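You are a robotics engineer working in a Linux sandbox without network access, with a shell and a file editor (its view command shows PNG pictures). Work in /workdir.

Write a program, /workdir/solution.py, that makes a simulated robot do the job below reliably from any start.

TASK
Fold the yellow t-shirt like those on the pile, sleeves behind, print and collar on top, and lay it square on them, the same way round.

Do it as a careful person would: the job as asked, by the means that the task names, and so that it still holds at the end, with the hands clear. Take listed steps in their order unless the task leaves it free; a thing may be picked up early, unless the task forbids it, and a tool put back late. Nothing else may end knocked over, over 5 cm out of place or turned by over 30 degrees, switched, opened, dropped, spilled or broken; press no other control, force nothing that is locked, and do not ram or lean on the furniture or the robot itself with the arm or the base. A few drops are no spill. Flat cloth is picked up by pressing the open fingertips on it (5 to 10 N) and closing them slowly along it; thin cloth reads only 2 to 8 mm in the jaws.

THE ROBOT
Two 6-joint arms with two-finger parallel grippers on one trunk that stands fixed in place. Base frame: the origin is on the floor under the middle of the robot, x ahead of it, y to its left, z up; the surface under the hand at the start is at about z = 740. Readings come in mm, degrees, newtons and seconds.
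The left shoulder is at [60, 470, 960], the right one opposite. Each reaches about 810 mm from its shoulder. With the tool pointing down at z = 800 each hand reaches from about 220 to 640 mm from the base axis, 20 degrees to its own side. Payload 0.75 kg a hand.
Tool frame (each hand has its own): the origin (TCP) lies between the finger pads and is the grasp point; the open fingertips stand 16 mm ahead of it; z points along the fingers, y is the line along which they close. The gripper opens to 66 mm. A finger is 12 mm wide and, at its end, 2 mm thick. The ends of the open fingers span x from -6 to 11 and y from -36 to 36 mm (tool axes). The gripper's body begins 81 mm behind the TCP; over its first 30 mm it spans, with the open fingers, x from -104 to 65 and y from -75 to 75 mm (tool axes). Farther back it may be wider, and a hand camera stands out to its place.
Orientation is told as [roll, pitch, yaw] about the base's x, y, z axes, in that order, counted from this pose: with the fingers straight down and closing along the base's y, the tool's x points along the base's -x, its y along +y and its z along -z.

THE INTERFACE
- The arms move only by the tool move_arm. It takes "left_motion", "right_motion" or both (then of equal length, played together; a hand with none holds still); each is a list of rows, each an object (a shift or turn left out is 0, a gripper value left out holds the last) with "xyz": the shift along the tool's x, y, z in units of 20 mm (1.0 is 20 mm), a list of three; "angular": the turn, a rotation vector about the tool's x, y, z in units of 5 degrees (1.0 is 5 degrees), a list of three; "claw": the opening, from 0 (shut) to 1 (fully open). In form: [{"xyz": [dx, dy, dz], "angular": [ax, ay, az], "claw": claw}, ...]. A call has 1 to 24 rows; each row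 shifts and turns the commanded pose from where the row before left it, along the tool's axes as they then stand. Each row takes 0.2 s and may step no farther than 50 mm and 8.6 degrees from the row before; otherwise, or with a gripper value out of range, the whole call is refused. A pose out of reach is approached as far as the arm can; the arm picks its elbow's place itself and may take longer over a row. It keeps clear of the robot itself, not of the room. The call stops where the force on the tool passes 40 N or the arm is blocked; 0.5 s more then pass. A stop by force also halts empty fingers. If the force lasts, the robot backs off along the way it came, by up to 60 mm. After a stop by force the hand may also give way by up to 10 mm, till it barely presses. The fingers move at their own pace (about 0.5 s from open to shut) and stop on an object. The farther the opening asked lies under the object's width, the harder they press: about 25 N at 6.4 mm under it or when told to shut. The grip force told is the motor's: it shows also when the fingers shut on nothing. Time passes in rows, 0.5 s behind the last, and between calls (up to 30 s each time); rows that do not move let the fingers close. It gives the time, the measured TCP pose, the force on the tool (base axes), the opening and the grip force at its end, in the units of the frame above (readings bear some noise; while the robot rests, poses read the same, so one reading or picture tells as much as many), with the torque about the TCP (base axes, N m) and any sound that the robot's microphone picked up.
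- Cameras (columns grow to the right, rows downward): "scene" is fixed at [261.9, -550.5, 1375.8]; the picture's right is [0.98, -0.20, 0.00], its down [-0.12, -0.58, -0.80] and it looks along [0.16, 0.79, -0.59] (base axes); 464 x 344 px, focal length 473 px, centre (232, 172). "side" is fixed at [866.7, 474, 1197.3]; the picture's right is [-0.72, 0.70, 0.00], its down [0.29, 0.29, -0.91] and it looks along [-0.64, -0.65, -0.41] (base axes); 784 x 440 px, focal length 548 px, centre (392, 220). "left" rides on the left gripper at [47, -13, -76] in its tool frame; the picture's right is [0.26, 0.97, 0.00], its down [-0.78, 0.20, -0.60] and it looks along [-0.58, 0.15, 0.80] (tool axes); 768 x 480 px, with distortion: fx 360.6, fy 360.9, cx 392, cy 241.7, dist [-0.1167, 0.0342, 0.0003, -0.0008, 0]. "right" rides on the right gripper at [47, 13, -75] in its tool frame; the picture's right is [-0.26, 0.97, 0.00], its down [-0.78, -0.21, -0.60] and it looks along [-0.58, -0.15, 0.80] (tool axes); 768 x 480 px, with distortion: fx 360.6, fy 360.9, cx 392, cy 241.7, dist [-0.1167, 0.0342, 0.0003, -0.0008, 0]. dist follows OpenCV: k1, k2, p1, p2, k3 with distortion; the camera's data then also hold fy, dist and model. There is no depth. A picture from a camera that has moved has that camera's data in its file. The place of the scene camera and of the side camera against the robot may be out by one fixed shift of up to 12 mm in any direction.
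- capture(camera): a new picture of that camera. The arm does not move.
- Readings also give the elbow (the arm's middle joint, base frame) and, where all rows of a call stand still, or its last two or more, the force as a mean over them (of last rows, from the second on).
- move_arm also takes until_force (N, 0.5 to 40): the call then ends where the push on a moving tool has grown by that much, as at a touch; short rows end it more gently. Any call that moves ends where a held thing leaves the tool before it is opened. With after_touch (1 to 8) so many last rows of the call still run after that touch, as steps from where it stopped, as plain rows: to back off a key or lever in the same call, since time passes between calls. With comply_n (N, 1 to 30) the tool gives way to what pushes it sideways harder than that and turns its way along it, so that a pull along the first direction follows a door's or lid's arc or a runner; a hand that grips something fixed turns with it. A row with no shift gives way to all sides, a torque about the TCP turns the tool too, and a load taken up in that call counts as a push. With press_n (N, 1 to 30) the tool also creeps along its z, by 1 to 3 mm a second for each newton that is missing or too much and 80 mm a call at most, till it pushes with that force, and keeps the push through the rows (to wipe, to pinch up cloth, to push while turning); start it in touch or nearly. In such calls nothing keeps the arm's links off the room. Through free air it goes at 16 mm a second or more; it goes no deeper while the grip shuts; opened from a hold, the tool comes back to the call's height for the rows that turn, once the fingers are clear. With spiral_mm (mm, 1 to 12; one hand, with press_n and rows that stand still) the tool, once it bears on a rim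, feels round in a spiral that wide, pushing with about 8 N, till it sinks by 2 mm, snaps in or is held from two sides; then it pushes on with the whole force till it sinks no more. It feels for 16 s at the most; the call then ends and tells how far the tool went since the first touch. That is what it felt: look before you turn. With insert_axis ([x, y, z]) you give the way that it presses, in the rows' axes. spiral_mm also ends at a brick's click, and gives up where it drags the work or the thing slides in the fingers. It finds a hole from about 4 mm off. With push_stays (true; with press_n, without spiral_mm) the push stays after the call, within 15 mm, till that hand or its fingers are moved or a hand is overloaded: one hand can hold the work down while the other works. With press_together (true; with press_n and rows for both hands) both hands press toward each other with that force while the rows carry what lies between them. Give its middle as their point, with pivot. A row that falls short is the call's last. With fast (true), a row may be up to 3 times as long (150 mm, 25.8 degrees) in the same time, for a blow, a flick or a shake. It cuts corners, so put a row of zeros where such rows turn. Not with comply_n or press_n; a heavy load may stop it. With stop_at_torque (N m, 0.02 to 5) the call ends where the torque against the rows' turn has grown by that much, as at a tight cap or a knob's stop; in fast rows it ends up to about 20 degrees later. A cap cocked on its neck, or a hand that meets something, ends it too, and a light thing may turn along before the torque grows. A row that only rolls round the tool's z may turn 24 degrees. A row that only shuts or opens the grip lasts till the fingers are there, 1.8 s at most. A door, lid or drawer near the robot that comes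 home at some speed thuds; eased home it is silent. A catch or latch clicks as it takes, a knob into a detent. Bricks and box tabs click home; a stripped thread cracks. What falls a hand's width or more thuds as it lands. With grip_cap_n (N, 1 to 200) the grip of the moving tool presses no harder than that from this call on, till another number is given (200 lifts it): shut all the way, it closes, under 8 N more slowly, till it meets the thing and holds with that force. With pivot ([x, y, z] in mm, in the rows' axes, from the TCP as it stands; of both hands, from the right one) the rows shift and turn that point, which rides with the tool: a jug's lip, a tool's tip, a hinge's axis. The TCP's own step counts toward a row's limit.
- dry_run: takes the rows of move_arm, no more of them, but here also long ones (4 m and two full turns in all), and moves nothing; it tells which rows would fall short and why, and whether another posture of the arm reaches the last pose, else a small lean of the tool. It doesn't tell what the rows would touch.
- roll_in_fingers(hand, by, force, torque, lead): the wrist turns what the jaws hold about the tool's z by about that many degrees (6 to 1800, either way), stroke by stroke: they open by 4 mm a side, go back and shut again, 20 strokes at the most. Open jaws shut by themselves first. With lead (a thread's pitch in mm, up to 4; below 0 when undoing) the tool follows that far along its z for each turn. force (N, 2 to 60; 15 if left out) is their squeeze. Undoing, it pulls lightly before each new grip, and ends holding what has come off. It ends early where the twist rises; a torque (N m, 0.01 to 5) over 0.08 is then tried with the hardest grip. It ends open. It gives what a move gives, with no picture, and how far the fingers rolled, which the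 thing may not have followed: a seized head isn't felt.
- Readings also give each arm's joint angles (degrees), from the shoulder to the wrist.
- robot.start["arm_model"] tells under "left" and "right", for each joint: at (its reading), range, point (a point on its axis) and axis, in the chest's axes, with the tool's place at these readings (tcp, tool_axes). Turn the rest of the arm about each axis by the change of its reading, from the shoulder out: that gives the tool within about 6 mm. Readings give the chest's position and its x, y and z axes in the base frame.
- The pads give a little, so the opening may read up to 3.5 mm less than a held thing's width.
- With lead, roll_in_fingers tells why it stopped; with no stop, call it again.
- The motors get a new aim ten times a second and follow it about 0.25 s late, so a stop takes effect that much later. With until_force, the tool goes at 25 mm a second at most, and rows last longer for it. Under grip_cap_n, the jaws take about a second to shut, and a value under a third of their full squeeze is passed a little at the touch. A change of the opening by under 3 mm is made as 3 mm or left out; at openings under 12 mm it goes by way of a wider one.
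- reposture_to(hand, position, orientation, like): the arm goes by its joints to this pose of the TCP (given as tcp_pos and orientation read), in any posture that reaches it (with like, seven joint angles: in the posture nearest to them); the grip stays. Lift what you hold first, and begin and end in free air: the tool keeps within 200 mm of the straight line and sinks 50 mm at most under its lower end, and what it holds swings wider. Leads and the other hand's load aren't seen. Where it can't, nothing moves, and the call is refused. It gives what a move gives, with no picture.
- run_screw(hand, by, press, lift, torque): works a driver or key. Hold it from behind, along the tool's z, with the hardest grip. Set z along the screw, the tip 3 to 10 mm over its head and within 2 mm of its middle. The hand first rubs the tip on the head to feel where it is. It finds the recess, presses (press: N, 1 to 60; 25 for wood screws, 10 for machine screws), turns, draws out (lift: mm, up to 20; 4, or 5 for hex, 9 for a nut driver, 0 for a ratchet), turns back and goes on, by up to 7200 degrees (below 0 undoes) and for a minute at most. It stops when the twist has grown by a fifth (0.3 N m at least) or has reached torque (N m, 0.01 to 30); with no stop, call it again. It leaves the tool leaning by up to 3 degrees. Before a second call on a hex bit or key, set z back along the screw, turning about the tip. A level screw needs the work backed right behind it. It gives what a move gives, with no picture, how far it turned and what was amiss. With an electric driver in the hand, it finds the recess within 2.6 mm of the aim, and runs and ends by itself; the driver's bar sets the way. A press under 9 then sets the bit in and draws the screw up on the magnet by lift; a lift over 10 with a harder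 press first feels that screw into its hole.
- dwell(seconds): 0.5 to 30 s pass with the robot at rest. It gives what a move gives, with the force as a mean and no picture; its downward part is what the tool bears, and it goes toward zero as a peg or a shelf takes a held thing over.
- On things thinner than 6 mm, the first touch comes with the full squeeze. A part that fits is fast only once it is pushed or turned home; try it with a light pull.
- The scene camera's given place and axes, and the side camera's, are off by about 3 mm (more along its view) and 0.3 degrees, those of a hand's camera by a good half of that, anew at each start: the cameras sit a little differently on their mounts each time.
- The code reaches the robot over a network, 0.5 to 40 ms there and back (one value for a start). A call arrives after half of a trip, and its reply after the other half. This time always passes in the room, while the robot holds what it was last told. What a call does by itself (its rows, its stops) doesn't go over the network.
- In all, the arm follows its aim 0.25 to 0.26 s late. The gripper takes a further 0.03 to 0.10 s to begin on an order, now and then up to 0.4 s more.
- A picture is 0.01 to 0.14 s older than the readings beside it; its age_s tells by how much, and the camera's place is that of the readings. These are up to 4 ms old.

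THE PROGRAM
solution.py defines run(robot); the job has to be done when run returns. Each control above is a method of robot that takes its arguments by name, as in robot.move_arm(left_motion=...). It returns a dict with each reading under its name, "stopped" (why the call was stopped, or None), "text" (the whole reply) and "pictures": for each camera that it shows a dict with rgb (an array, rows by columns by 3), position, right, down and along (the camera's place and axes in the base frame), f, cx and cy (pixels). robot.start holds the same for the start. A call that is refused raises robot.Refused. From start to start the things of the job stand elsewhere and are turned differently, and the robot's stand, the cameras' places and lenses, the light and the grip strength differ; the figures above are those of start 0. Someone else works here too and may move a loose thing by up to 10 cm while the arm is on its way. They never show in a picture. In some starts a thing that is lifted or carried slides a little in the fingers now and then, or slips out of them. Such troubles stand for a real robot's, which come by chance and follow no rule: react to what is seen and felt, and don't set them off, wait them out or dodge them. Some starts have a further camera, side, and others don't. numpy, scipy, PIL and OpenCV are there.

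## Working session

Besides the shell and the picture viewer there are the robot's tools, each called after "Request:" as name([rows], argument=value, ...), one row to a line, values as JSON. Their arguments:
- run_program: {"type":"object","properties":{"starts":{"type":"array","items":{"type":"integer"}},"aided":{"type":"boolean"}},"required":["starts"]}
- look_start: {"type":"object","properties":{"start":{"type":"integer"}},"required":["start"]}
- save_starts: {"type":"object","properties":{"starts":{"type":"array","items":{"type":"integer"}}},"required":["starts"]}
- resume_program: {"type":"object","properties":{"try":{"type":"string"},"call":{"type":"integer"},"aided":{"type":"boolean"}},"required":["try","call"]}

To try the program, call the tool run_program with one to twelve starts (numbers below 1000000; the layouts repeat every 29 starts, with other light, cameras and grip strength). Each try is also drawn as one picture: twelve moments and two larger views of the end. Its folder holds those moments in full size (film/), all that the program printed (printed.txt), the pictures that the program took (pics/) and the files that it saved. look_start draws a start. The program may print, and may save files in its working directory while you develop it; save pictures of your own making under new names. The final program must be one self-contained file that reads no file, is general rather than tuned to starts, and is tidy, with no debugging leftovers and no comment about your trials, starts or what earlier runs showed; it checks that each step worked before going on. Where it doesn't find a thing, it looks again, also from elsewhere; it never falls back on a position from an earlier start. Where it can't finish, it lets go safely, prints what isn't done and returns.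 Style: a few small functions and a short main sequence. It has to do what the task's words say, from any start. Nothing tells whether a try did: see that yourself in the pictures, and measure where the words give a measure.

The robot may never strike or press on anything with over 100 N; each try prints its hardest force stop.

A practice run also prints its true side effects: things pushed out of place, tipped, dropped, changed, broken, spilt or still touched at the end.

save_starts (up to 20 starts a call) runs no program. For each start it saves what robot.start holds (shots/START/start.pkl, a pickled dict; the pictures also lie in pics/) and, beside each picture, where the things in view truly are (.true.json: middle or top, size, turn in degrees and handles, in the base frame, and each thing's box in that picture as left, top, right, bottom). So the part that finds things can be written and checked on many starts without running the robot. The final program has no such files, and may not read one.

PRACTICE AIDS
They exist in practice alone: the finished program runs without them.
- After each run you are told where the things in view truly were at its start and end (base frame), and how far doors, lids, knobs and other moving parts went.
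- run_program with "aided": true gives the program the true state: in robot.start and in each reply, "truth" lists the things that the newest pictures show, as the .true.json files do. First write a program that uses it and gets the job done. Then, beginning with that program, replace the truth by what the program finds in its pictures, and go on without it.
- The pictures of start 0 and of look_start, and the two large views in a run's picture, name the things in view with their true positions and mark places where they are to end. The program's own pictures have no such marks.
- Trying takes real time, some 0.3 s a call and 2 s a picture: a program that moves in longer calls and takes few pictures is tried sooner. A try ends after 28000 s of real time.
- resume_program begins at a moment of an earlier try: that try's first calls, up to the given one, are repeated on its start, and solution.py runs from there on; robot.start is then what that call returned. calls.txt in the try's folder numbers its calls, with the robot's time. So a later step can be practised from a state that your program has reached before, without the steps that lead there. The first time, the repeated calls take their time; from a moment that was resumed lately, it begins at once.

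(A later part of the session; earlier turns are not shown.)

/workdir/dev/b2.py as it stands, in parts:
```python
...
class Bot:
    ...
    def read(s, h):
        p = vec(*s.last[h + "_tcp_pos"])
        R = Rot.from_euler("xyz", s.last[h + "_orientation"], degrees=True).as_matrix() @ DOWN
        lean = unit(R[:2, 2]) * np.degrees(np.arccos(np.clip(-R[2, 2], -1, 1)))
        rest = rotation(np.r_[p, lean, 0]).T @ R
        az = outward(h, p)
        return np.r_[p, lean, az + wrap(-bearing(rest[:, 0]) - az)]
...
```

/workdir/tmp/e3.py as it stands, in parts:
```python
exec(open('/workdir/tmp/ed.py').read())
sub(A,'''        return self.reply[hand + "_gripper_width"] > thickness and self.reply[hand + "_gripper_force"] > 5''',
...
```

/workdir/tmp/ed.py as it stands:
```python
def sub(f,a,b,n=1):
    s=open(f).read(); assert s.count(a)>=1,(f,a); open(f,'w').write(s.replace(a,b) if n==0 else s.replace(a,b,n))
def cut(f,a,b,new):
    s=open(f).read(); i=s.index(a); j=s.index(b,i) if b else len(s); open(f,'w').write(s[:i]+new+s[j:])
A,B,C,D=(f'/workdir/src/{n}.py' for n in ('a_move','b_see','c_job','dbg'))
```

```bash
cd /workdir && cat src/c_job.py
```

```text
# ---------------------------------------------------------------- handling cloth

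def set_down(arms, poses, openings, press):
    """Brings the open fingertips down to these touching poses and past them, allowing for the arms' lag."""
    arms.swift({hand: raised(p, 90) for hand, p in poses.items()}, openings)
    arms.go({hand: raised(p, 28) for hand, p in poses.items()}, step=32)
    lag = {hand: np.r_[(arms.sent[hand] - arms.measured(hand))[:3].clip(-12, 12), 0, 0, 0] for hand in poses}
    arms.go({hand: raised(p + lag[hand], -press) for hand, p in poses.items()}, step=16)


class Bite(NamedTuple):
    """Where the jaws are centred, the direction in which they close, the way into the cloth, and their opening."""
    place: complex
    along: complex
    inward: complex
    opening: float
    tilt: float = 0


def take(arms, bites, press=3, thickness=1):
    """Pinches the cloth with each hand; one that holds less than this thickness tries again farther in."""
    poses, empty = {}, list(bites)
    for attempt in range(3):
        for hand in empty:
            bite = bites[hand]
            poses[hand] = closing(hand, bite.place + 7 * attempt * bite.inward, bite.along, bite.tilt)
        try:
            set_down(arms, {hand: poses[hand] for hand in empty}, {hand: bites[hand].opening for hand in empty}, press + 2 * attempt)
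            arms.grip(empty, 0, grip_cap_n=25)
        except Setback:
            arms.go({hand: raised(arms.goal[hand], 2) for hand in empty})
            arms.grip(empty, 0, grip_cap_n=25)
        empty = [hand for hand in bites if not arms.holds(hand, thickness)]
        if not empty:
            break
    check(all(map(arms.holds, bites)), "the fingers found no hold on the cloth")
    return poses


def carry(arms, paths, step=48):
    arms.go(paths, step)
    check(all(map(arms.holds, paths)), "the cloth slipped out of the fingers")


def let_go(arms, hands, away, opening=28):
    """Opens the fingers, draws them out of the cloth by this shift and lifts them."""
    arms.grip(hands, opening)
    arms.go({hand: [arms.goal[hand] + [away.real, away.imag, up, 0, 0, 0] for up in (28, 95)] for hand in hands}, step=[25, 40])


def lay(arms, ends, yaws, drop, starts):
    """Lifts the shirt by both hands, sets its lower edge down far off and draws it flat towards the robot."""
    lift, draw = {}, {}
    for hand, end, yaw, x in zip(HANDS, ends, yaws, starts):
        now, far = arms.goal[hand], complex(x, end.imag)
        lift[hand] = [pose(flat(now), max(160, now[2] - TABLE), now[5]),
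                      pose((flat(now) + far) / 2 - 40, drop + 20, yaw, 10), pose(far, drop + 45, yaw, 20)]
        draw[hand] = [pose(far, drop + 15, yaw, 20), pose(end + 60, 85, yaw, 22), pose(end, 24, yaw, 22)]
    carry(arms, lift)
    carry(arms, draw)


def nudge(arms, hand, place, shift, turn, top=0):
    """Slides and turns the folded shirt with the open fingertips pressed on its middle."""
    yaw = outward(hand, place + shift / 2) - turn / 2
    path = [touching(hand, place + k * shift, yaw + k * turn, top=top) for k in (0, 1)]
    tilt = max(abs(flat(p[3:])) for p in path)
    path = [touching(hand, place + k * shift, yaw + k * turn, tilt, top) for k in np.linspace(0, 1, 4)]
    set_down(arms, {hand: path[0]}, None, 0)
    lag = arms.goal[hand] - path[0]
    arms.go({hand: [p + lag for p in path[1:]]}, step=20, turn=6)
    arms.go({hand: raised(arms.goal[hand], 80)})


def put_down(arms):
    """After a setback: lays whatever the hands still hold on the free part of the table."""
    keeper = next(filter(arms.holds, HANDS), None)
    for hand in sorted(HANDS, key=lambda hand: hand == keeper):
        with suppress(Setback):
            if hand == keeper:
                end = 410 + (290j if hand == "left" else 20j)
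                yaw, now = outward(hand, 420 + 130j), arms.goal[hand]
                arms.go({hand: [pose(flat(now), max(330, now[2] - TABLE), now[5]), pose(430 + 130j, 450, yaw), pose(end, 70, yaw)]})
        with suppress(Setback):
            if arms.goal[hand][2] < TABLE + 450 or arms.holds(hand):
                let_go(arms, [hand], 0j, 50)
            arms.swift({hand: viewpoint(hand, SURVEY[hand])})


# ---------------------------------------------------------------- the job

SURVEY = {"left": 450 + 235j, "right": 430 + 0j}
FOLD, NEAR_X = 104, 308


def hem_place(eyes, wanted):
    """The y nearest to the wanted one at which the hem stays clear of the pile."""
    corners = eyes.pile.frame.world((np.array([1, -1]) * LENGTH + 1j * WIDTH) / 2)
    return max(wanted, corners.imag.max() + 30)


def loose_end(mask, side):
    """A bite on the corner of the shirt that sticks out to this side (1 is left, -1 right)."""
    line, middle = outline(mask), GRID[mask].mean()
    line = line[abs(line - flat(SHOULDER["left"])) < 715]
    check(len(line), "the shirt is out of reach")
    end = line[(.6 * abs(line - middle) + .4 * ((line - middle) / heading(105 * side)).real).argmax()]
    line = line[abs(line - end) < 75]
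    out = unit(line.mean() - middle) * heading(25 * side)
    return Bite(farthest(line, out) - 23 * out, 1j * out, -out, 52)


def shoulder_bite(frame):
    return Bite(frame.world(50 + 1j * FOLD), 1j * frame.axis, frame.axis, 40)


def spread(arms, eyes, side):
    """Hangs the shirt from a loose end and lays it out between that and its lowest corner, which stays held."""
    take(arms, {"left": loose_end(eyes.shirt()[0], side)})
    arms.swift({"right": viewpoint("right", SURVEY["right"])})
    carry(arms, {"left": [pose(400 + 100j, 260, -47), pose(380 - 20j, 630, -57, 70 * heading(-57))]})
    carry(arms, {"left": [pose(place, height, outward("left", place), lean * heading(outward("left", place)))
                          for place, height, lean in ((380 - 10j, 540, 66), (385 + 100j, 450, 55), (395 + 240j, 360, 42), (400 + VAR["far"] * 1j, 300, 32))]})
    eyes.look(scene=False, right=SURVEY["right"])
    cloth = [GRID[mask] for mask in eyes.loose_cloth(eyes.top(), 1500)]
    cloth = np.concatenate([part for part in cloth if part.imag.max() > 60] or cloth)
    end = cloth.imag.min()
    note("tail", end)
    check(end < 170, "the shirt's lowest corner is not on the table")
    take(arms, {"right": Bite(cloth[abs(cloth.imag - end - 17) < 8].mean(), 1, 1j, 52)})
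    y, span = hem_place(eyes, -170), np.clip(520 - .8 * end, 440, 530)
    lay(arms, (NEAR_X + 1j * (y + span), NEAR_X + 1j * y), (-90, 90), 300, (660, 660))
    let_go(arms, ["left"], 0j, 66)
    return y


def lay_out(arms, eyes, side):
    """Lays the shirt flat with its collar to the left; tells whether its front is up."""
    for _ in range(4):
        eyes.look(left=480 + 1j * (spread(arms, eyes, side) + 290))
        mask, printed = eyes.shirt()
        frame, clear = collar(outline(mask))
        note("diagonal", clear, printed, bearing(frame.axis), mask.sum() * CELL ** 2)
        if clear and abs(bearing(frame.axis * heading(120))) < 50 and mask.sum() * CELL ** 2 > 90000:
            yaw = take(arms, {"left": shoulder_bite(frame)})["left"][5] - bearing(frame.axis) - 90
            y = hem_place(eyes, -70 if printed else -130)
            lay(arms, (NEAR_X + 20 + 1j * (y + 410), NEAR_X + 1j * y), (yaw, 90), 400, (780, 690))
            let_go(arms, HANDS, -28 + 0j)
            return not printed
        let_go(arms, ["right"], 0j)
        eyes.look(**SURVEY)
        side = -1
    raise Setback("the collar did not come to lie open")


def near_edge(line, frame):
    """The frame at the collar that runs along the near edge, that edge's distance from it, and its waviness."""
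    z = frame.local(line)
    edge = z[(z.real > 70) & (z.real < 410) & (z.imag < z.imag.min() + 110)]
    fit = np.polyfit(edge.real, edge.imag, 1)
    return Frame(frame.origin, frame.axis * heading(np.degrees(fit[0]))), -fit[1], np.ptp(edge.imag - np.polyval(fit, edge.real))


def fold_near_side(arms, eyes, front_up):
    """Turns the shirt over by its far fold line until it lies on its front with the near side folded in."""
    for _ in range(6):
        eyes.look(**SURVEY)
        mask, printed = eyes.shirt()
        line, front_up = outline(mask), front_up or printed
        frame, clear = collar(line)
        check(clear, "the collar does not show")
        along, half, waviness = near_edge(line, frame)
        corner = farthest(line, along.axis * heading(35))
        z = along.local(corner)
        note("flat", front_up, np.round(frame.origin), bearing(frame.axis), bearing(along.axis), half, waviness, np.round(z))
        if not front_up and 75 < half < 122 and waviness < 30 and 430 < z.real < 510 and 205 < half + z.imag < 300:
            return line, along, half
        check(z.real > 380, "the hem does not lie open")
        hem = np.roll(line, -abs(line - corner).argmin())[:26]
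        inward = -1j * unit(hem[-1] - hem[5])
        inset = int(np.interp(z.imag, (40, 110), (5, VAR["near"])))
        poses = take(arms, {"left": shoulder_bite(frame), "right": Bite(hem[inset] + 12 * inward, inward, inward, 54)})
        yaws = poses["left"][5] - bearing(frame.axis) - 90, poses["right"][5] - bearing(-inward) - 90
        y = hem_place(eyes, -70 if front_up else -130) + 31
        lay(arms, (NEAR_X + 1j * (y + 399), NEAR_X + 1j * y), yaws, 365, (790, 690))
        let_go(arms, HANDS, -28 + 0j)
        front_up = not front_up
    raise Setback("the near side did not fold straight")


def fold_far_side(arms, eyes, line, frame, half):
    """Carries the far sleeve and the far corner of the hem over onto the back, so that the strip narrows to the hem."""
    outs = {"left": frame.axis * heading(105), "right": frame.axis * heading(45)}
    corners = {hand: farthest(line, out) for hand, out in outs.items()}
    poses = take(arms, {hand: Bite(corners[hand] - 8 * out, out, -out, 40) for hand, out in outs.items()})
    hem, shoulder = frame.local(corners["right"]), 1j * (2 * np.clip(half, 99, 108) - half)
    end = complex(hem.real, max(hem.imag - VAR["flap"], VAR["hem"] - half))
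    frame = Frame(frame.world(shoulder), frame.axis * unit(end - shoulder))
    paths = {}
    for hand, height, yaw in ("left", 40, -90), ("right", 28, 90):
        z = frame.local(corners[hand] - 22 * outs[hand])
        landing = z.imag - 8 if hand == "left" else z.imag + 6
        paths[hand] = [pose(frame.world(z - .5j * (z.imag + landing) * (1 - np.cos(k * np.pi))),
                            26 + k * (height - 26) + .6 * z.imag * np.sin(k * np.pi),
                            poses[hand][5] + k * (yaw - poses[hand][5]), 45j * k * frame.axis) for k in np.linspace(.2, 1, 5)]
    carry(arms, paths)
    let_go(arms, HANDS, -45j * frame.axis, 34)


def fold_hem(arms, eyes):
    """Draws the strip in by its hem and lays the hem on the shoulders."""
    eyes.look(**SURVEY)
    mask = eyes.shirt()[0]
    frame, length, width, bulge = strip = box(mask, 1j)
    z = frame.local(outline(mask))
    hem, shoulders = (z.imag[abs(z.real - at) < 15] for at in (25 - length / 2, length / 2 - 75))
    note("strip", np.round(frame.origin), bearing(frame.axis), strip[1:], np.ptp(hem), np.ptp(shoulders))
    check(420 < length < 510 and 160 < width < 235 and bulge < 45, "the sides are not folded square")
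    start, end = (frame.world(complex(at, (sides.min() + sides.max()) / 2)) for at, sides in ((-length / 2, hem), (length / 2 - 75, shoulders)))
    axis, half = unit(end - start), np.ptp(hem) / 2 - 13
    frame = Frame(start, axis)
    way = (15, 120), (-75, VAR['up']), (10, 230), (105, 180), (VAR["ahead"] - 35, 110), (VAR["ahead"], 50)
    if VAR['one']:
        yaw = take(arms, {"right": Bite(frame.world(10), axis, axis, 50)}, thickness=2.4)["right"][5]
        carry(arms, {"right": [pose(frame.world(ahead), height, yaw) for ahead, height in way]}, 35)
        return let_go(arms, ["right"], 25 * axis, 36)
    take(arms, {hand: Bite(frame.world(13 - 1j * side * half), 1j * axis, axis * heading(45 * side), 44, tilt)
                for hand, side, tilt in (("left", 1, 44), ("right", -1, 35))}, thickness=1.7)
    paths = {}
    for hand, side, sag, tilts in ("left", -1, 15, (45, 55, 50, 50, 55, 55)), ("right", 1, 5, (25, 35, 30, 20, 10, 0)):
        paths[hand] = [pose(frame.world(complex(ahead, side * half + VAR["shift"] * (ahead > 20))),
                            max(height, 60) + sag * (height > 200), bearing(side * axis), tilt * side * axis)
                       for (ahead, height), tilt in zip(way, tilts)]
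    carry(arms, paths, 35)
    let_go(arms, HANDS, 25 * axis, 36)


def folded(eyes, axis):
    """The rectangle of the folded shirt on the table."""
    found = box(eyes.shirt()[0], axis)
    note("bundle", np.round(found.frame.origin), bearing(found.frame.axis), found[1:])
    check(abs(found.length - LENGTH) < 50 and abs(found.width - WIDTH) < 45 and found.bulge < 45,
          "the shirt is not folded to the pile's size")
    return found


def awkwardness(pile):
    """By how much a pile standing there lies outside what both hands can cover."""
    reach = [abs(pile.world(z) - flat(SHOULDER["left"])) - most for z, most in ((140 + 58j, 745), (-108 + 58j, 660))]
    return np.maximum([*reach, 295 - pile.world(-108 + 58j).real, 2 * abs(bearing(pile.axis) - 8) - 24], 0).sum(0)


def working_place(pile):
    """A place for the pile that both hands reach and that one curved push from the side leads to."""
    travel, slant, bend = np.meshgrid(np.arange(0, 440, 8), np.arange(-12, 13, 3), np.linspace(-.16, .16, 17))
    places = Frame(pile.origin + 1j * pile.axis * travel * heading(slant + bend * travel / 2), pile.axis * heading(bend * travel))
    cost = awkwardness(places) + travel / 30 + np.maximum(places.origin.imag + 160, 0) / 3 + abs(slant) / 2 + 20 * abs(bend)
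    return Frame(places.origin.flat[cost.argmin()], places.axis.flat[cost.argmin()])


def turn_shirt(arms, eyes, beside):
    """Turns the folded shirt until its collar points at the robot, clear of this place of the pile."""
    goal = Frame(complex(400, beside.world(np.array([-122 + 107j, 122 + 107j])).imag.max() + 155), heading(170))
    frame = Frame(430 + 60j, 1j)
    for _ in range(4):
        eyes.look(left=frame.origin)
        frame = folded(eyes, frame.axis).frame
        shift, turn = goal.origin - frame.origin, bearing(goal.axis / frame.axis)
        if abs(shift) < 30 and shift.imag < 18 and abs(turn) < 22:
            return frame
        nudge(arms, "left", frame.origin, 1.1 * shift, 1.2 * turn)
        frame = goal
    raise Setback("the shirt did not turn")


def push(arms, start, end):
    """Pushes the pile along an arc, with both fingertips where the line of its drag meets its side."""
    turn, chord = bearing(end.axis / start.axis), end.origin - start.origin
    way = chord / start.axis / heading(turn / 2)
    side = -np.sign(way.imag)
    offset = (88 ** 2 * np.radians(turn) + side * WIDTH / 2 * way.real) / way.imag
    contact = complex(np.clip(offset, -70, 70), side * (WIDTH / 2 - 2))
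    path = []
    for k, gap in (0, 42), *((k, 0) for k in np.linspace(0, 1, 7)):
        frame = Frame(start.origin + k * chord * heading((k - 1) * turn / 2), start.axis * heading(k * turn))
        path.append(touching("right", frame.world(contact + 1j * side * gap), bearing(frame.axis) - 90 * side, 20, 8))
    arms.swift({"right": raised(path[0], 100)})
    with suppress(Setback):
        lag = 0
        for leg in path[:2], path[2:4], path[4:6], path[6:]:
            arms.go({"right": [raised(p, lag) for p in leg]}, step=24)
            lag = np.clip((arms.sent["right"] - arms.measured("right"))[2], -8, 5)
    back = 25j * side * end.axis
    arms.go({"right": [arms.goal["right"] + [back.real, back.imag, up, 0, 0, 0] for up in (10, 120)]}, step=40)


def slide_pile(arms, eyes, goal, laden=False):
    """Pushes the pile from its side towards this place and looks where it has got to."""
    push(arms, eyes.pile.frame, goal)
    eyes.pile = eyes.pile._replace(frame=goal)
    return eyes.locate_pile(laden)


def fetch_pile(arms, eyes):
    """Slides the pile within reach of both hands."""
    for _ in range(3):
        place = working_place(eyes.pile.frame)
        note("fetch", np.round(place.origin), bearing(place.axis), awkwardness(eyes.pile.frame), awkwardness(place))
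        if awkwardness(eyes.pile.frame) < 25 or abs(place.origin - eyes.pile.frame.origin) < 20:
            break
        slide_pile(arms, eyes, place)
    check(awkwardness(eyes.pile.frame) < 70, "the pile did not come within reach")
    return eyes.pile.frame


def return_pile(arms, eyes, home):
    """Slides the pile back; it may stay turned a little where that lets the push run straighter."""
    for _ in range(3):
        pile = eyes.pile.frame
        note("return", np.round(home.local(pile.origin)), bearing(pile.axis / home.axis))
        if abs(pile.local(home.origin).imag) < 22:
            break
        slant = wrap(bearing((home.origin - pile.origin) / (pile.axis + home.axis)) + 90, 180)
        slide_pile(arms, eyes, Frame(home.origin, home.axis * heading(np.clip(2 * (slant - np.clip(slant, -5, 5)), -14, 14))), True)


def lay_on_pile(arms, shirt, pile):
    """Lifts the shirt by its fold, hangs its collar over the pile's far edge and draws it flat."""
    frame, length, _, _ = shirt
    half, tilt, fold, sides = VAR["half"], VAR["tilt"], 12 - length / 2, {"left": -1, "right": 1}
    poses = take(arms, {hand: Bite(frame.world(complex(fold, side * half)), frame.axis, frame.axis, 52, tilt)
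                        for hand, side in sides.items()}, press=4, thickness=2.4)
    turn, end = bearing(-pile.axis / frame.axis), VAR["end"] - np.clip(length + 5, 236, 270) / 2
    way = [(frame.world(fold - ahead), height, 0, 0) for ahead, height in ((10, 60), (20, 180), (15, 290))]
    way += [(pile.world(ahead), PILE_HEIGHT + height, 1, lean)
            for ahead, height, lean in ((140, 262, 15), (130, 228, 15), (85, 215, 20), (10, 162, 20), (-65, 75, 20), (end, 32, 20))]
    paths = {}
    for hand, side in sides.items():
        outs = 1j * side * frame.axis, -1j * side * pile.axis
        paths[hand] = [pose(place + (half + VAR["taut"]) * outs[k], height, poses[hand][5] + k * turn, lean * pile.axis - tilt * outs[k])
                       for place, height, k, lean in way]
    carry(arms, {hand: path[:4] for hand, path in paths.items()}, [48, 48, 48, 36])
    arms.robot.dwell(seconds=1)
    carry(arms, {hand: path[4:] for hand, path in paths.items()}, 35)
    let_go(arms, HANDS, -30 * pile.axis, 36)


def inspect(eyes, pile):
    """Measures the shirt on the pile by its print and by the outline of both."""
    eyes.look(scene=False, right=pile.origin)
    top = eyes.top(PILE_HEIGHT + 10)
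    mask = patches(top.cloth & (abs(GRID - pile.origin) < 300))[0]
    logo = top.logo(mask)
    z, found = pile.local(outline(mask)), box(mask, pile.axis)
    note("on pile", logo and np.round(pile.local(logo.origin)), z.real.min(), z.real.max(), z.imag.min(), z.imag.max(),
         bearing(found.frame.axis / pile.axis), found[1:])


def stack(arms, eyes):
    """Slides the pile within reach of both hands, lays the shirt on it, and slides it back."""
    frame = turn_shirt(arms, eyes, working_place(eyes.locate_pile()))
    home = eyes.locate_pile()
    note("home", np.round(home.origin), bearing(home.axis))
    try:
        place = fetch_pile(arms, eyes)
        eyes.look(left=frame.origin + 40j)
        lay_on_pile(arms, folded(eyes, frame.axis), place)
        inspect(eyes, place)
    except Setback:
        put_down(arms)
        raise
    finally:
        return_pile(arms, eyes, home)


def run(robot):
    arms = Arms(robot)
    eyes = Eyes(robot, arms)
    for attempt in range(VAR["attempts"]):
        try:
            eyes.locate_pile()
            eyes.look(**SURVEY)
            front_up = lay_out(arms, eyes, 1 if attempt else -1)
            fold_far_side(arms, eyes, *fold_near_side(arms, eyes, front_up))
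            fold_hem(arms, eyes)
            stack(arms, eyes)
            print("The shirt lies folded on the pile.")
            return
        except Setback as setback:
            print("Setback:", setback)
            put_down(arms)
    print("Not done: the shirt is not folded on the pile.")
```

```bash
cd /workdir && cat src/b_see.py; cat src/dbg.py; cat tmp/build.py; cat tmp/fin.py; cat tmp/ev.sh
```

```text
# ---------------------------------------------------------------- seeing

CELL, CORNER, SHAPE = 2.0, 120 - 780j, (410, 720)
GRID = CORNER + CELL * flat(np.stack(np.indices(SHAPE), -1))
ASIDE = {"left": 440 + 230j, "right": 460 - 420j}
FINGERS = ([(0, 120), (300, 108), (300, 180), (140, 480), (0, 480)],
           [(480, 200), (508, 165), (768, 285), (768, 480), (525, 480)])


def blur(image, sigma):
    return cv2.GaussianBlur(image.astype(np.float32), (0, 0), sigma)


def morph(mask, kind, radius):
    disc = cv2.getStructuringElement(cv2.MORPH_ELLIPSE, (2 * int(radius / CELL) + 1,) * 2)
    return cv2.morphologyEx(mask.astype(np.uint8), kind, disc) > 0


def patches(mask, least=5000):
    """The connected parts of a mask with more than this area, the largest first."""
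    _, labels, stats, _ = cv2.connectedComponentsWithStats(mask.astype(np.uint8))
    areas = stats[1:, cv2.CC_STAT_AREA] * CELL ** 2
    return [labels == i + 1 for i in np.argsort(-areas) if areas[i] > least]


class View:
    """One picture, with a correction (turn in degrees, shift in mm) of its camera's pose."""

    def __init__(self, name, picture, fix=(0,) * 6):
        self.picture, self.fix = picture, np.array(fix, float)
        self.doubt = np.repeat((3, 6) if name in HANDS else (.3, 8), 3)
        self.trust = 1 if name in HANDS else .3
        free = np.ones(picture["rgb"].shape[:2], np.uint8)
        for finger in map(np.array, FINGERS if name in HANDS else ()):
            if name == "right":
                finger[:, 0] = np.where(finger[:, 0] < 768, 784 - finger[:, 0], 0)
            cv2.fillPoly(free, [finger], 0)
        self.layers = np.dstack([np.log(blur(picture["rgb"], .7) + 3), free]).astype(np.float32)

    def camera(self, fix):
        axes = np.array([self.picture[key] for key in ("right", "down", "along")], float)
        return self.picture["position"] + fix[3:], cv2.Rodrigues(np.radians(fix[:3]))[0].T @ axes

    def rays(self, places, height=0):
        position, axes = self.camera(self.fix)
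        return (np.stack([places.real, places.imag, np.full(places.shape, TABLE + height)], -1) - position) @ axes.T

    def hits(self, rays, fix):
        position, axes = self.camera(fix)
        rays = rays @ axes
        return flat(position) + flat(rays) * (TABLE - position[2]) / rays[:, 2]

    def from_above(self, height=0):
        """On the grid at this height: the logarithm of the colours, how steeply they are seen, and where wood is."""
        p, rays = self.picture, self.rays(GRID, height)
        k1, k2 = p.get("dist", (0, 0))[:2]
        u = rays[..., :2] / np.maximum(rays[..., 2:], 1)
        r = np.minimum((u ** 2).sum(-1, keepdims=True), 3)
        u = u * (1 + k1 * r + k2 * r * r) * (p["f"], p.get("fy", p["f"])) + (p["cx"], p["cy"])
        top = cv2.remap(self.layers, np.clip(u, -9, 9999).astype(np.float32), None, cv2.INTER_LINEAR)
        steep = (p["position"][2] - TABLE - height) / np.linalg.norm(rays, axis=-1)
        steep *= (top[..., 3] > .99) & (steep > .33)
        red, yellow = top[..., 0] - top[..., 1], top[..., 1] - top[..., 2]
        wood = (steep > 0) & (top[..., 1] > 3.2) & (red > .08) & (yellow < .36) & (yellow < red)
        return top[..., :3], steep, wood

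    def read_grain(self):
        colour, _, wood = self.from_above()
        self.wood = mask = morph(wood, cv2.MORPH_ERODE, 6).astype(np.float32)

        def mean(image, sigma):
            return blur(image * mask, sigma) / (blur(mask, sigma) + 1e-4)

        bands = [mean(c, 1.5) - mean(c, 7) for c in (colour[..., 0] - colour[..., 2], colour.mean(-1))]
        self.grain = np.dstack([band * mask / (np.sqrt(mean(band ** 2, 14)) + 1e-3) for band in bands])


def grain_matches(a, b, reach, half=22):
    """Pairs of places at which two views show the same patch of the wood's grain."""
    size = 2 * half + 1
    cover = [cv2.blur(view.wood, (size, size), borderType=cv2.BORDER_CONSTANT) for view in (a, b)]
    pairs = []
    for i, j in np.argwhere(((cover[0] > .85) & (cover[1] > .6))[half:-half:18, half:-half:18]) * 18:
        i0, j0 = max(i - reach, 0), max(j - reach, 0)
        patch = a.grain[i:i + size, j:j + size]
        score = cv2.matchTemplate(b.grain[i0:i + size + reach, j0:j + size + reach], patch, cv2.TM_CCORR)
        u, v = np.unravel_index(score.argmax(), score.shape)
        if score[u, v] > .42 * patch.size and 0 < u < score.shape[0] - 1 and 0 < v < score.shape[1] - 1:
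            pairs.append([GRID[i + half, j + half], GRID[i0 + u + half, j0 + v + half]])
    return np.array(pairs)


def register(views, known=()):
    """Corrects the views' poses until they agree on the grain, with each other and with the known ones."""
    everyone = [*views, *known]
    for reach, tolerance in (40, 10), (12, 3), (5, 2):
        for view in views:
            view.read_grain()
        links = [(i, j, a.rays(pairs[:, 0]), b.rays(pairs[:, 1]))
                 for i, a in enumerate(views) for j, b in enumerate(everyone) if j > i
                 for pairs in [grain_matches(a, b, reach)] if len(pairs) >= 4]

        def misfit(x):
            fixes = [*x.reshape(-1, 6), *(view.fix for view in known)]
            out = [fix / view.doubt for fix, view in zip(fixes, views)]
            for i, j, a, b in links:
                gap = (everyone[i].hits(a, fixes[i]) - everyone[j].hits(b, fixes[j])) / tolerance
                size = abs(gap) ** 2 + 1e-9
                out.append((.5 * gap * np.sqrt(np.log1p(size) / size)).view(float))
            return np.concatenate(out)

        best = least_squares(misfit, np.ravel([view.fix for view in views]), max_nfev=20).x
        for view, fix in zip(views, best.reshape(-1, 6)):
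            view.fix = fix


def below_median(image, radius=30):
    """By how much each cell lies under the median of its surroundings."""
    return cv2.medianBlur(np.clip(image * 100 + 100, 0, 255).astype(np.uint8), int(radius / CELL) * 2 + 1) / 100 - 1 - image


class Top:
    """Where the views together show wood, yellow cloth and its print, seen from above."""

    def __init__(self, views, height=4, left_edge=np.inf):
        yellow, self.wood, self.seen, self.close = np.zeros((4, *SHAPE), bool)
        ink, best = np.zeros((2, *SHAPE))
        for view in views:
            colour, steep, wood = view.from_above(height)
            if not wood.any():
                continue
            red, green, blue = np.moveaxis(colour - np.median(colour[wood], axis=0), -1, 0)
            cloth = (steep > 0) & (green - blue > np.interp(green, (.35, .9), (.34, .12)))
            cloth &= np.where(GRID.imag < left_edge, green > -1, (green > .1) & (green - blue > .34))
            clear = cv2.distanceTransform((steep > 0).astype(np.uint8), cv2.DIST_L2, 3).clip(max=8)
            merit = clear * steep ** 2 * view.trust
            for gap, share in (4, .2), (24, .01):
                merit *= np.where(morph(cloth | wood, cv2.MORPH_CLOSE, gap), 1, share)
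            self.close |= (steep > 0) & (view.trust == 1)
            use = merit > best
            best[use], yellow[use], self.wood[use], self.seen[use] = merit[use], cloth[use], wood[use], True
            ink[use] = np.minimum(below_median(red - blue), 1.5 * below_median(red))[use]
        yellow = morph(yellow, cv2.MORPH_OPEN, 2)
        self.cloth = ndimage.binary_fill_holes(yellow | morph(yellow, cv2.MORPH_CLOSE, 14) & ~self.wood)
        self.ink = np.maximum(ink - .07, 0) * morph(self.cloth, cv2.MORPH_ERODE, 10)

    def left_edge(self):
        """The y at which the table ends on the left."""
        rows = (GRID[:, 0].real > 300) & (GRID[:, 0].real < 780)
        share = self.wood[rows].sum(0) / ((self.seen & ~self.cloth)[rows].sum(0) + 1)
        beyond = (GRID[0].imag > 0) & (share < .75)
        return GRID[0].imag[beyond].min(initial=GRID.imag.max())

    def logo(self, mask):
        """The frame of the print on this cloth (in its ring, towards the collar), or None."""
        ink = self.ink * mask
        dense = blur(ink, 5)
        if dense.max() < .2:
            return None
        ring = GRID.flat[dense.argmax()]
        for _ in range(3):
            ring = np.average(GRID, weights=ink * (abs(GRID - ring) < 26))
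        text = ink * (abs(GRID - ring) > 30) * (abs(GRID - ring) < 95)
        if text.sum() < 10:
            return None
        return Frame(ring, unit(ring - np.average(GRID, weights=text)))


def resampled(line, step=4):
    length = np.r_[0, np.cumsum(abs(np.diff(line)))]
    return np.interp(np.arange(0, length[-1], step), length, line)


def outline(mask):
    """Points round the mask, clockwise and 4 mm apart."""
    contours = cv2.findContours(mask.astype(np.uint8), cv2.RETR_EXTERNAL, cv2.CHAIN_APPROX_NONE)[0]
    line = CORNER + CELL * flat(max(contours, key=len)[:, 0, ::-1])
    line = ndimage.gaussian_filter1d(line, 2, mode="wrap")
    return resampled(line if (line.conj() * np.roll(line, 1)).imag.sum() > 0 else line[::-1])


class Box(NamedTuple):
    """A rectangle of cloth; its frame lies in its middle."""
    frame: Frame
    length: float
    width: float
    bulge: float


def box(mask, axis):
    """The rectangle whose sides follow the mask's edges, with its length roughly along this axis."""
    line = outline(mask)
    edges = np.roll(line, 10) - line
    for _ in range(4):
        off = wrap(bearing(edges / axis), 90)
        axis = axis * heading(np.average(off, weights=1 / (1 + (off / 12) ** 4)))
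    z = line / axis
    middle = complex(z.real.max() + z.real.min(), z.imag.max() + z.imag.min()) / 2
    z = z - middle
    ends, sides = z.real[abs(z.imag) < .75 * z.imag.max()], z.imag[abs(z.real) < .7 * z.real.max()]
    low, high = (complex(*(sign * np.percentile(sign * v[sign * v > 0], 70) for v in (ends, sides))) for sign in (-1, 1))
    size, z = high - low, z - (high + low) / 2
    bulge = np.maximum(abs(z.real) - size.real / 2, abs(z.imag) - size.imag / 2).max()
    return Box(Frame((middle + (high + low) / 2) * axis, axis), size.real, size.imag, bulge)


# The flat shirt's outline from the collar over one shoulder: real parts count towards the hem, imaginary ones sideways.
COLLAR = [-53j, 14 - 30j, 19, 14 + 30j, 53j, 42 + 146j]
SLEEVE = [108 + 268j, 205 + 218j]


def matches(line, corners):
    """For each point of the outline: the frame that fits these corners to it from there on, and the misfit."""
    model = resampled(np.array(corners))
    runs = line[(np.arange(len(line))[:, None] + np.arange(len(model))) % len(line)]
    axes = unit(runs @ (model - model.mean()).conj())
    origins = runs.mean(1) - axes * model.mean()
    return origins, axes, np.sqrt((abs(origins[:, None] + axes[:, None] * model - runs) ** 2).mean(1))


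def collar(line):
    """The shirt's frame at its collar, and whether the collar, a shoulder and its sleeve show clearly."""
    rough = matches(line, COLLAR + SLEEVE)[2]
    origins, axes, fine = matches(line, COLLAR)
    i = (rough + 2 * fine).argmin()
    return Frame(origins[i], axes[i]), rough[i] < 16 and fine[i] < 7.5


def farthest(line, direction):
    return line[(line / direction).real.argmax()]


class Eyes:
    """Looks at the table with the hands' cameras and the scene camera."""

    def __init__(self, robot, arms):
        self.robot, self.arms = robot, arms
        pictures = robot.start["pictures"]
        fixed = [View(name, pictures[name]) for name in ("scene", "side") if name in pictures]
        self.views = self.pictures(**ASIDE)
        self.known = fixed + self.views
        register(self.known)
        for view in self.known:
            view.read_grain()
        self.views.append(fixed[0])
        self.left_edge = Top(self.views).left_edge()
        self.pile = None
        self.find_pile()

    def pictures(self, **places):
        """Pictures of these places; any other empty hand gets out of the way."""
        idle = {hand: place for hand, place in ASIDE.items() if not self.arms.holds(hand)}
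        self.arms.swift({hand: viewpoint(hand, place) for hand, place in {**idle, **places}.items()})
        return [View(hand, self.robot.capture(camera=hand)["pictures"][hand]) for hand in places]

    def look(self, scene=True, more=False, **places):
        """Takes new pictures, in place of the last ones or in addition to them."""
        views = self.pictures(**places)
        register(views, self.known)
        if scene:
            views.append(View("scene", self.robot.capture(camera="scene")["pictures"]["scene"], self.known[0].fix))
        self.views = views + self.views * more

    def top(self, height=4):
        return Top(self.views, height, self.left_edge)

    def find_pile(self, laden=False):
        """Notes the rectangle of the pile, with its axis towards the collars; tells whether it showed clearly."""
        top = self.top(PILE_HEIGHT + (5 if laden else -9))
        masks = patches(morph(top.cloth, cv2.MORPH_OPEN, 12), 20000)
        if laden:
            found = [(box(mask, self.pile.frame.axis), mask) for mask in masks]
        else:
            found = [(box(mask, logo.axis), mask) for mask in masks for logo in [top.logo(mask)] if logo and logo.origin.imag < 0]
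        if not found:
            return False
        self.pile, mask = min(found, key=lambda pair: pair[0].frame.origin.imag)
        sized = self.pile.bulge < 10 and abs(self.pile.length - LENGTH + 10) < 15 and abs(self.pile.width - WIDTH + 5) < 18
        return top.close[morph(mask, cv2.MORPH_DILATE, 8)].all() and (sized or laden)

    def locate_pile(self, laden=False):
        """Looks at the pile, from more sides if it does not show clearly."""
        for shift in 0, -80 + 80j, -120j, 80 + 150j:
            self.look(scene=False, more=shift != 0, right=shift + (self.pile.frame.origin if self.pile else ASIDE["right"]))
            clear = self.find_pile(laden)
            note("laden" if laden else "clear", clear, *(np.round(self.pile.frame.origin), bearing(self.pile.frame.axis), self.pile[1:]) if self.pile else ())
            if clear:
                break
        check(self.pile, "the pile is not in sight")
        return self.pile.frame

    def loose_cloth(self, top, least):
        """The patches of cloth on the table beside the pile."""
        z = self.pile.frame.local(GRID)
        beside = ((abs(z.real) > LENGTH / 2 + 26) | (abs(z.imag) > WIDTH / 2 + 26)) & (z.imag > -WIDTH / 2)
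        masks = patches(top.cloth & beside & (GRID.real < 790), least)
        check(masks, "the shirt is not in sight")
        return masks

    def shirt(self):
        """The mask of the shirt on the table, and whether its print shows."""
        top = self.top()
        mask = self.loose_cloth(top, 12000)[0]
        return mask, (top.ink * mask).sum() * CELL ** 2 > 280



# ================================================================ development only
import time as _time, traceback as _tb
np.set_printoptions(suppress=True, precision=1, linewidth=200)
_LOG = open("log.txt", "w")
VAR = dict(attempts=3, until=130, cap=1e9, near=18, far=370, up=262, ahead=211, shift=-5, end=14, flap=100, hem=138, one=0, half=55, tilt=38, taut=4, shots=())
_S = dict(t=0, n=0, k=0)
def _f(a):
    if isinstance(a, (float, np.floating)): return f"{a:.1f}"
    if isinstance(a, tuple): return "(" + " ".join(map(_f, a)) + ")"
    return str(a)
def note(*a):
    print(f"{_S['t']:.0f}s #{_S['n']}", *map(_f, a), file=_LOG, flush=True)
class _Robot:
    def __init__(s, r): s.r, s.start, s.Refused = r, r.start, r.Refused
    def move_arm(s, **k):
        L = s.r.move_arm(**k); _S['t'] = L['t']; _S['n'] += 1
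        if L['t'] > VAR['cap']: raise _Enough
        extra = [l for l in L['text'].split('\n') if l and ':' not in l[:32] and 'joints allow' not in l]
        if L['stopped'] or extra: note("!!", L['stopped'], extra)
        return L
    def dwell(s, **k): _S['n'] += 1; return s.r.dwell(**k)
    def capture(s, camera):
        L = s.r.capture(camera=camera); _S['n'] += 1
        for t in L.get('truth') or []:
            if 'own_corners' in t: _S['truth'] = t
            elif 'size' in t: _S.setdefault('pile', {})[t['centre'][2]] = (t['centre'][:2], t['yaw'] + 90)
        return L
_call = Arms.call
def _logged(s, rows, **o):
    ok = _call(s, rows, **o)
    for h in rows:
        note("  .", h, len(rows[h]), s.sent[h].round(), "err", (s.measured(h) - s.sent[h])[:3].round(), "F", np.round(s.reply[h + "_force"]), "w", s.reply[h + "_gripper_width"])
    if (VAR['shots'] == 1 or _S.get('step') in VAR['shots']) and any(map(s.holds, HANDS)):
        for c in 'scene', 'side':
            if c in s.robot.start['pictures']: s.robot.capture(c)
    return ok
Arms.call = _logged
def _save(eyes):
    im = np.zeros((*SHAPE, 3), np.uint8); best = np.zeros(SHAPE)
    for v in eyes.views:
        c, steep, _ = v.from_above(6); u = steep > best; best[u] = steep[u]; im[u] = np.clip(np.exp(c[u]) - 3, 0, 255)
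    _S['k'] += 1
    cv2.imwrite(f"top{_S['k']:02d}_{_S.get('step')}.png", im[..., ::-1])
    t = _S.pop('truth', None)
    note("LOOK", _S['k'], _S.get('step'), "fix", [v.fix.round(2).tolist() for v in eyes.views])
    if t: note("  truth", {k: v for k, v in t.items() if k not in ("name", "box")}, _S.pop('pile', []))
_look = Eyes.look
def _looked(s, *a, **k):
    _look(s, *a, **k); _save(s)
Eyes.look = _looked
class _Enough(Exception): pass
def _wrap(name):
    f = globals()[name]
    def g(*a, **k):
        old = _S.get('step'); _S['step'] = name; note("STEP", name)
        if name == 'locate_pile': _save(a[0]); note('left edge', a[0].left_edge)
        try: return f(*a, **k)
        except Setback as e: note("SETBACK", name, e); raise
        finally:
            _S['step'] = old
            if name == 'put_down' and _S['t'] > VAR['until']: raise _Enough
    globals()[name] = g
for _n in "spread lay_out fold_near_side fold_far_side fold_hem stack turn_shirt return_pile slide_pile lay_on_pile inspect put_down".split(): _wrap(_n)
_run = run
def resumed(robot):
    r = _Robot(robot); r.start = dict(robot.start, pictures={})
    for n in "scene", "side":
        try: r.start['pictures'][n] = r.capture(n)['pictures'][n]
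        except Exception: pass
    q = open('/workdir/tmp/queue.txt').read().split('\n'); open('/workdir/tmp/queue.txt', 'w').write('\n'.join(q[1:])); note('EXP', q[0])
    arms = Arms(r); import re, glob
    for hand in HANDS:  # the commanded pose of the earlier try
        for f in glob.glob('/workdir/runs/' + q[0].split('#')[1].strip() + '*/log.txt'):
            P = [np.array(m.split(), float) for m in re.findall(r'\. ' + hand + r' \d+ \[([^]]*)\] err \[([^]]*)\]', open(f).read()) for m in [m[0] + ' ' + m[1]]]
            p = min(P, key=lambda p: np.linalg.norm(p[:3] + p[6:] - arms.goal[hand][:3]))
            note('sync', hand, p, arms.goal[hand]); arms.goal[hand] = arms.sent[hand] = p[:6]
    eyes = Eyes(r, arms); eyes.locate_pile()
    globals().update(arms=arms, eyes=eyes, robot=r)
    try: exec(open('/workdir/src/exp.py').read() + '\n' + q[0], globals())
    except Setback as e: print('Setback', e)
def run(robot):
    note("clock", _time.strftime('%H:%M:%S'))
    if robot.start.get('t', 0) > 1:
        try: resumed(robot)
        except _Enough: pass
        except Exception: note("CRASH", _tb.format_exc()); print('crash')
        return note("END", _time.strftime('%H:%M:%S'))
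    key = round(robot.start['left_tcp_pos'][0] + 1000 * robot.start['left_tcp_pos'][1])
    VAR.update(_VARIANTS.get(key, {})); note("VAR", VAR)
    try: _run(_Robot(robot))
    except _Enough: pass
    except Exception: note("CRASH", _tb.format_exc()); print('crash')
    note("END", _time.strftime('%H:%M:%S'))
# build.py [final] | build.py "start:dict" ...
import sys,pickle
src=''.join(open(f'/workdir/src/{f}.py').read() for f in ('a_move','b_see','c_job'))
if sys.argv[1:]!=['final']:
    V={}
    for a in sys.argv[1:]:
        ss,d=a.split(':',1)
        for s in ss.split(','):
            p=pickle.load(open(f'/workdir/shots/{s}/start.pkl','rb'))['left_tcp_pos']; V[round(p[0]+1000*p[1])]=eval(f'dict({d})')
    src+=open('/workdir/src/dbg.py').read()+f'_VARIANTS = {V!r}\n'
open('/workdir/solution.py','w').write(src)
# fin.py RUN cols scale starts... : the shirt on the pile from the right hand's camera, at its own height, with the pile's rectangle
import sys,glob,re,cv2,numpy as np,os
sys.path.insert(0,'/workdir/tmp'); from geo import *
run,cols,sc=sys.argv[1],int(sys.argv[2]),float(sys.argv[3]); L=[]
for s in sys.argv[4:]:
    d=f'runs/{run}_start{s}' if run!='-' else glob.glob(f'runs/{s}_*')[0]; log=open(d+'/log.txt').read(); m=re.findall(r'clear \w+ \(([^)]*)\) (\S+)',log)
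    K=re.findall(r'LOOK \d+ inspect fix \[(\[[^]]*\])',log)
    if not m or not K: continue
    c,h=complex(m[-1][0]),float(m[-1][1]); F=sorted(glob.glob(d+'/pics/*_right.png'))[-len(K):]; k=int(os.environ.get('K',0)) if len(K)<3 else -2
    if os.environ.get('K'): m=re.findall(r'home \(([^)]*)\) (\S+)',log); c,h=complex(m[-1][0]),float(m[-1][1])
    p=loadpic(F[k]); fix=np.array(eval(K[k])); ax=cv2.Rodrigues(np.radians(fix[:3]))[0].T@np.array([p[x] for x in('right','down','along')])
    p.update(position=p['position']+fix[3:],right=ax[0],down=ax[1],along=ax[2])
    R=int(os.environ.get("R",165)); i,j=np.indices((int(2*R*sc),)*2); z=c+np.exp(1j*np.radians(h))*((R-i/sc)+1j*(R-j/sc))
    uv=np.nan_to_num(project(p,np.stack([z.real,z.imag,np.full(z.shape,793.)],-1)),nan=-9).astype('f4')
    im=cv2.remap(p['rgb'],uv[...,0],uv[...,1],cv2.INTER_CUBIC)[...,::-1].copy(); im=np.clip(im*(215/np.percentile(im[...,2],90)),0,255).astype('u1')
    for g,col in (0,(255,255,255)),(25,(0,0,255)): cv2.rectangle(im,(int((R-107-g)*sc),int((R-122-g)*sc)),(int((R+107+g)*sc),int((R+122+g)*sc)),col,1)
    cv2.putText(im,s,(3,14),0,.5,(0,255,0)); L.append(im)
cv2.imwrite('tmp/a.png',grid(L,cols))
r=$1; shift
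for s in "$@"; do echo "== $s"; grep -v "STEP\|  \. \|truth\|LOOK\|END\|VAR" runs/${r}_start$s/log.txt | sed "s/approached as far as the arm can: row [0-9]* //g; s/; the commanded pose is now the measured one//; s/(1 is at the shoulder)//" | awk '{k=$0; sub(/^[^ ]* [^ ]* SETBACK [a-z_]*/,"S",k); if(k!=p) print; p=k}' | cut -c1-${W:-170}; done
```

```bash
cd /workdir && cat tmp/fake2.py; ls tmp | head -100; ls
```

```text
import sys,pickle,numpy as np,os,cv2
os.makedirs('/workdir/tmp/f',exist_ok=True); os.chdir('/workdir/tmp/f'); sys.path.insert(0,'/workdir')
from scipy.spatial.transform import Rotation as Rot
import solution as S
C=pickle.load(open('../cuts.pkl','rb')); ST=int(sys.argv[1]); PILE=S.Frame(complex(sys.argv[2]),S.heading(float(sys.argv[3])))
P0=S.Frame(435-327j,S.heading(13))
CAM={'left':([47,-13,-76],[.26,.97,0],[-.78,.2,-.6],[-.58,.15,.8]),'right':([47,13,-75],[-.26,.97,0],[-.78,-.21,-.6],[-.58,-.15,.8])}
rng=np.random.default_rng(0); n=lambda s:(lambda a:a/a.std())(S.blur(rng.normal(size=S.SHAPE),s))
WOOD=np.dstack([125+5*n(2),98+0*n(2),95+4*n(2)])*(1+.06*n(3))[...,None]
WOOD[(S.GRID.imag>480)|(S.GRID.real<200)]=(120,120,130)
def layer(cut,src=None,dst=None):
    im=np.dstack([cut[0],cut[1]*255]).astype(np.float32)
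    if src:
        z=(src.world(dst.local(S.GRID))-S.CORNER)/S.CELL; im=cv2.remap(im,z.imag.astype(np.float32),z.real.astype(np.float32),1)
    return im
DOWN0=S.box(C['down'][1]>0,1j).frame; state=dict(bundle=S.Frame(425+80j,S.heading(88)),n=0)
nd=S.nudge
def nudge(arms,hand,place,shift,turn,top=0):
    nd(arms,hand,place,shift,turn,top); b=state['bundle']; state['bundle']=S.Frame(b.origin+.95*shift,b.axis*S.heading(.8*turn))
S.nudge=nudge
sp=S.push
def slide(arms,a,b):
    global PILE
    sp(arms,a,b); PILE=b
S.push=slide
def world():
    st=S._S.get('step'); L=[(0,np.dstack([WOOD,np.full(S.SHAPE,255)]).astype(np.float32)),(38,layer(C['pile'],P0,PILE))]
    if st in(None,'locate_pile'): L.append((4,layer(C[ST,0])))
    elif st=='spread': L.append((4,layer((np.zeros((*S.SHAPE,3))+(200,160,70),abs(S.GRID.real-420)<(S.GRID.imag-0).clip(max=100)*.4))))
    elif st=='lay_out': L.append((4,layer(C[ST,1])))
    elif st=='fold_near_side': L.append((4,layer(C[ST,2 if R.grips<5 else 3])))
    elif st=='fold_hem': L.append((4,layer(C[ST,4])))
    elif st in('turn_shirt','stack','slide_pile'): L.append((4,layer(C['down'],DOWN0,state['bundle'])))
    return L
def render(p):
    h,w=p['rgb'].shape[:2]; uv=np.stack(np.meshgrid(np.arange(w),np.arange(h)),-1).astype(np.float32)
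    K=np.array([[p['f'],0,p['cx']],[0,p.get('fy',p['f']),p['cy']],[0,0,1.]])
    u=cv2.undistortPoints(uv.reshape(-1,1,2),K,np.array(p.get('dist',[0]*5),float)).reshape(h,w,2)
    d=u[...,:1]*p['right']+u[...,1:]*p['down']+p['along']; out=np.zeros((h,w,3))+110
    for z,im in world():
        q=(S.flat(np.array(p['position']))+S.flat(d)*(740+z-p['position'][2])/np.minimum(d[...,2],-.01)-S.CORNER)/S.CELL
        r=cv2.remap(im,q.imag.astype(np.float32),q.real.astype(np.float32),1); a=r[...,3:]/255; out=out*(1-a)+r[...,:3]*a
    return dict(p,rgb=out.clip(0,255).astype(np.uint8))
class R:
    Refused=RuntimeError; grips=0
    def __init__(s):
        s.start=pickle.load(open(f'/workdir/shots/{ST}/start.pkl','rb')); s.t=0; s.w={h:66 for h in S.HANDS}
        s.p={h:np.array(s.start[h+'_tcp_pos'],float) for h in S.HANDS}
        s.R={h:Rot.from_euler('xyz',s.start[h+'_orientation'],degrees=True).as_matrix()@S.DOWN for h in S.HANDS}
        s.start['pictures']={k:render(v) for k,v in s.start['pictures'].items()}
    def rep(s):
        d=dict(t=round(s.t,1),stopped=None,text='')
        for h in S.HANDS:
            d.update({h+'_tcp_pos':list(s.p[h]),h+'_orientation':list(Rot.from_matrix(s.R[h]@S.DOWN).as_euler('xyz',degrees=True)),h+'_force':0,h+'_gripper_width':s.w[h] or 4,h+'_gripper_force':0 if s.w[h] else 25})
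        return d
    def move_arm(s,fast=False,**k):
        if 'grip_cap_n' in k: R.grips+=1; s.t+=1
        N=[len(k[h+'_motion']) for h in S.HANDS if h+'_motion' in k]; assert len(set(N))==1 and N[0]<=24
        for i in range(N[0]):
            for h in S.HANDS:
                if h+'_motion' not in k: continue
                r=k[h+'_motion'][i]; x=np.array(r.get('xyz',[0,0,0]))*20;a=np.array(r.get('angular',[0,0,0]))*5
                assert np.linalg.norm(x)<=(150 if fast else 50) and np.linalg.norm(a)<=(25.8 if fast else 8.6),(x,a)
                s.p[h]=s.p[h]+s.R[h]@x; s.R[h]=s.R[h]@Rot.from_rotvec(a,degrees=True).as_matrix()
                if 'claw' in r: assert 0<=r['claw']<=1; s.w[h]=r['claw']*66
                q=S.Arms.measured(type('B',(),{'reply':s.rep()}),h); sl=S.slack(h,q[:3],q[3:5])[0]
                B=s.p[h]+np.array([[x,y,z] for x in(-104,65) for y in(-75,75) for z in(-81,-111)])@s.R[h].T
                if sl<-4 or abs(q[5]-S.outward(h,S.flat(q)))>170 or ((B[:,0]<178)&(B[:,2]<860)).any() or B[:,2].min()<735: S.note('  !! path',h,q,sl,B.min(0))
                z=PILE.local(S.flat(B)); inside=(abs(z.real)<130)&(abs(z.imag)<115)&(B[:,2]<792)
                if inside.any(): S.note('  !! pile',h,q,B[inside,2].min())
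            a,b=[s.p[h]+np.outer([0,-95,-200],s.R[h][:,2]) for h in S.HANDS]
            if np.linalg.norm(a[1:,None]-b[1:],axis=2).min()<175: S.note('  !! close',a[0],b[0],np.linalg.norm(a[1:,None]-b[1:],axis=2).min())
        s.t+=.5+.2*N[0]
        return s.rep()
    def dwell(s,**k): return s.rep()
    def capture(s,camera):
        p=s.start['pictures'][camera]
        if camera in CAM:
            o,r,d,a=[s.R[camera]@np.array(x,float) for x in CAM[camera]]; U,_,W=np.linalg.svd([r,d,a]); r,d,a=U@W; p=dict(p,position=s.p[camera]+o,right=r,down=d,along=a)
        return dict(s.rep(),pictures={camera:render(p)})
S.run(R())
a.png
a1.png
a2.png
b.png
b_see_v2.py
ba.py
build.py
bw.py
c1.py
c_job_v1.py
c_job_v2.py
cuts.pkl
e1.py
e2.py
e3.py
ed.py
ev.sh
exp_v1.py
f
fake.py
fake2.py
fake3.py
fin.py
geo.py
h.py
h2.py
hc.py
l
lay.py
lg.sh
log.txt
m.py
m2.py
m3.py
m4.py
m5.py
m6.py
m7.py
m8.py
mkcut.py
o.png
old.py
p.py
p2.py
pile_test.py
piles.pkl
pl.py
pp.py
queue.txt
reg9.pkl
rs.sh
s2.py
s3.py
sc.png
sd.png
seq.py
sh.py
sheet.py
sl.py
st.py
t1.py
t2.py
t3.py
t4.py
t5.py
tb.py
vp.py
vp2.py
z.py
dev
pics
runs
shots
solution.py
src
src_027
start0
tmp
```

```bash
cd /workdir && cat > tmp/e4.py <<'EOF'
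exec(open('/workdir/tmp/ed.py').read())
sub(C,".imag.max() + 155)",".imag.max() + 170)")
EOF
python3 tmp/e4.py; python3 tmp/build.py && python3 tmp/fake2.py 24 583-320j 12; grep '!!\|CRASH\|SETB' tmp/f/log.txt | cut -c1-170 | head -20; python3 tmp/build.py "6,9,10,11,18,28:one=1"; ls shots | head -40; cat tmp/hc.py
```

```text
The shirt lies folded on the pile.
142s #111   !! pile right [479.8  97.7 776.5  13.4  40.8  71.8] 791.4
142s #111   !! pile right [479.8  97.7 765.9  13.4  40.8  71.8] 780.8
142s #111   !! pile right [479.8  97.7 755.2  14.1  41.5  71.8] 769.2
144s #112   !! pile right [479.8  97.7 755.2  14.1  41.5  71.8] 769.2
0
1
10
11
12
13
14
15
16
17
18
19
2
20
21
22
23
24
25
26
27
28
3
4
5
6
7
8
9
# hc.py RUN starts: true corners before the lift (bundle frame) and on the pile (pile frame)
import sys,re,glob,numpy as np
for s in sys.argv[2:]:
    d=f'runs/{sys.argv[1]}_start{s}' if sys.argv[1]!='-' else glob.glob(f'runs/{s}_*')[0]
    L=open(d+'/log.txt').read().split('\n'); t=b=p=None; w=[]
    def loc(t,c,h): 
        return ' '.join('(%4.0f %4.0f %2.0f)'%(z.real,z.imag,q[2]-740) for q in t['own_corners']+[t['neck']] for z in [(complex(*q[:2])-c)/np.exp(1j*np.radians(h))])
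    for i,l in enumerate(L):
        if 'truth {' in l: t=eval(l[l.index('{'):l.index('}')+1])
        m=re.search(r'bundle \(([^)]*)\) (\S+) \((\S+) (\S+)',l)
        if m: b=complex(m[1]),float(m[2]),m[3],m[4]
        m=re.search(r'clear \w+ \(([^)]*)\) (\S+)',l)
        if m: p=complex(m[1]),float(m[2])
        if 'STEP lay_on_pile' in l and t: print(s.rjust(3),'down',loc(t,*b[:2]),b[2:]); w=[]
        if '  . ' in l: w.append(l.split()[-1])
        if 'LOOK' in l and 'inspect' in l and w and b:
            t=eval(L[i+1][L[i+1].index('{'):L[i+1].index('}')+1]) if '{' in L[i+1] else None
            if t: print('    pile',loc(t,*p),'top',t['top_z']-740,'open',t['lies_open'],'grips',[x for x in w if float(x)<15][-4:-2]); 
            b=None
```

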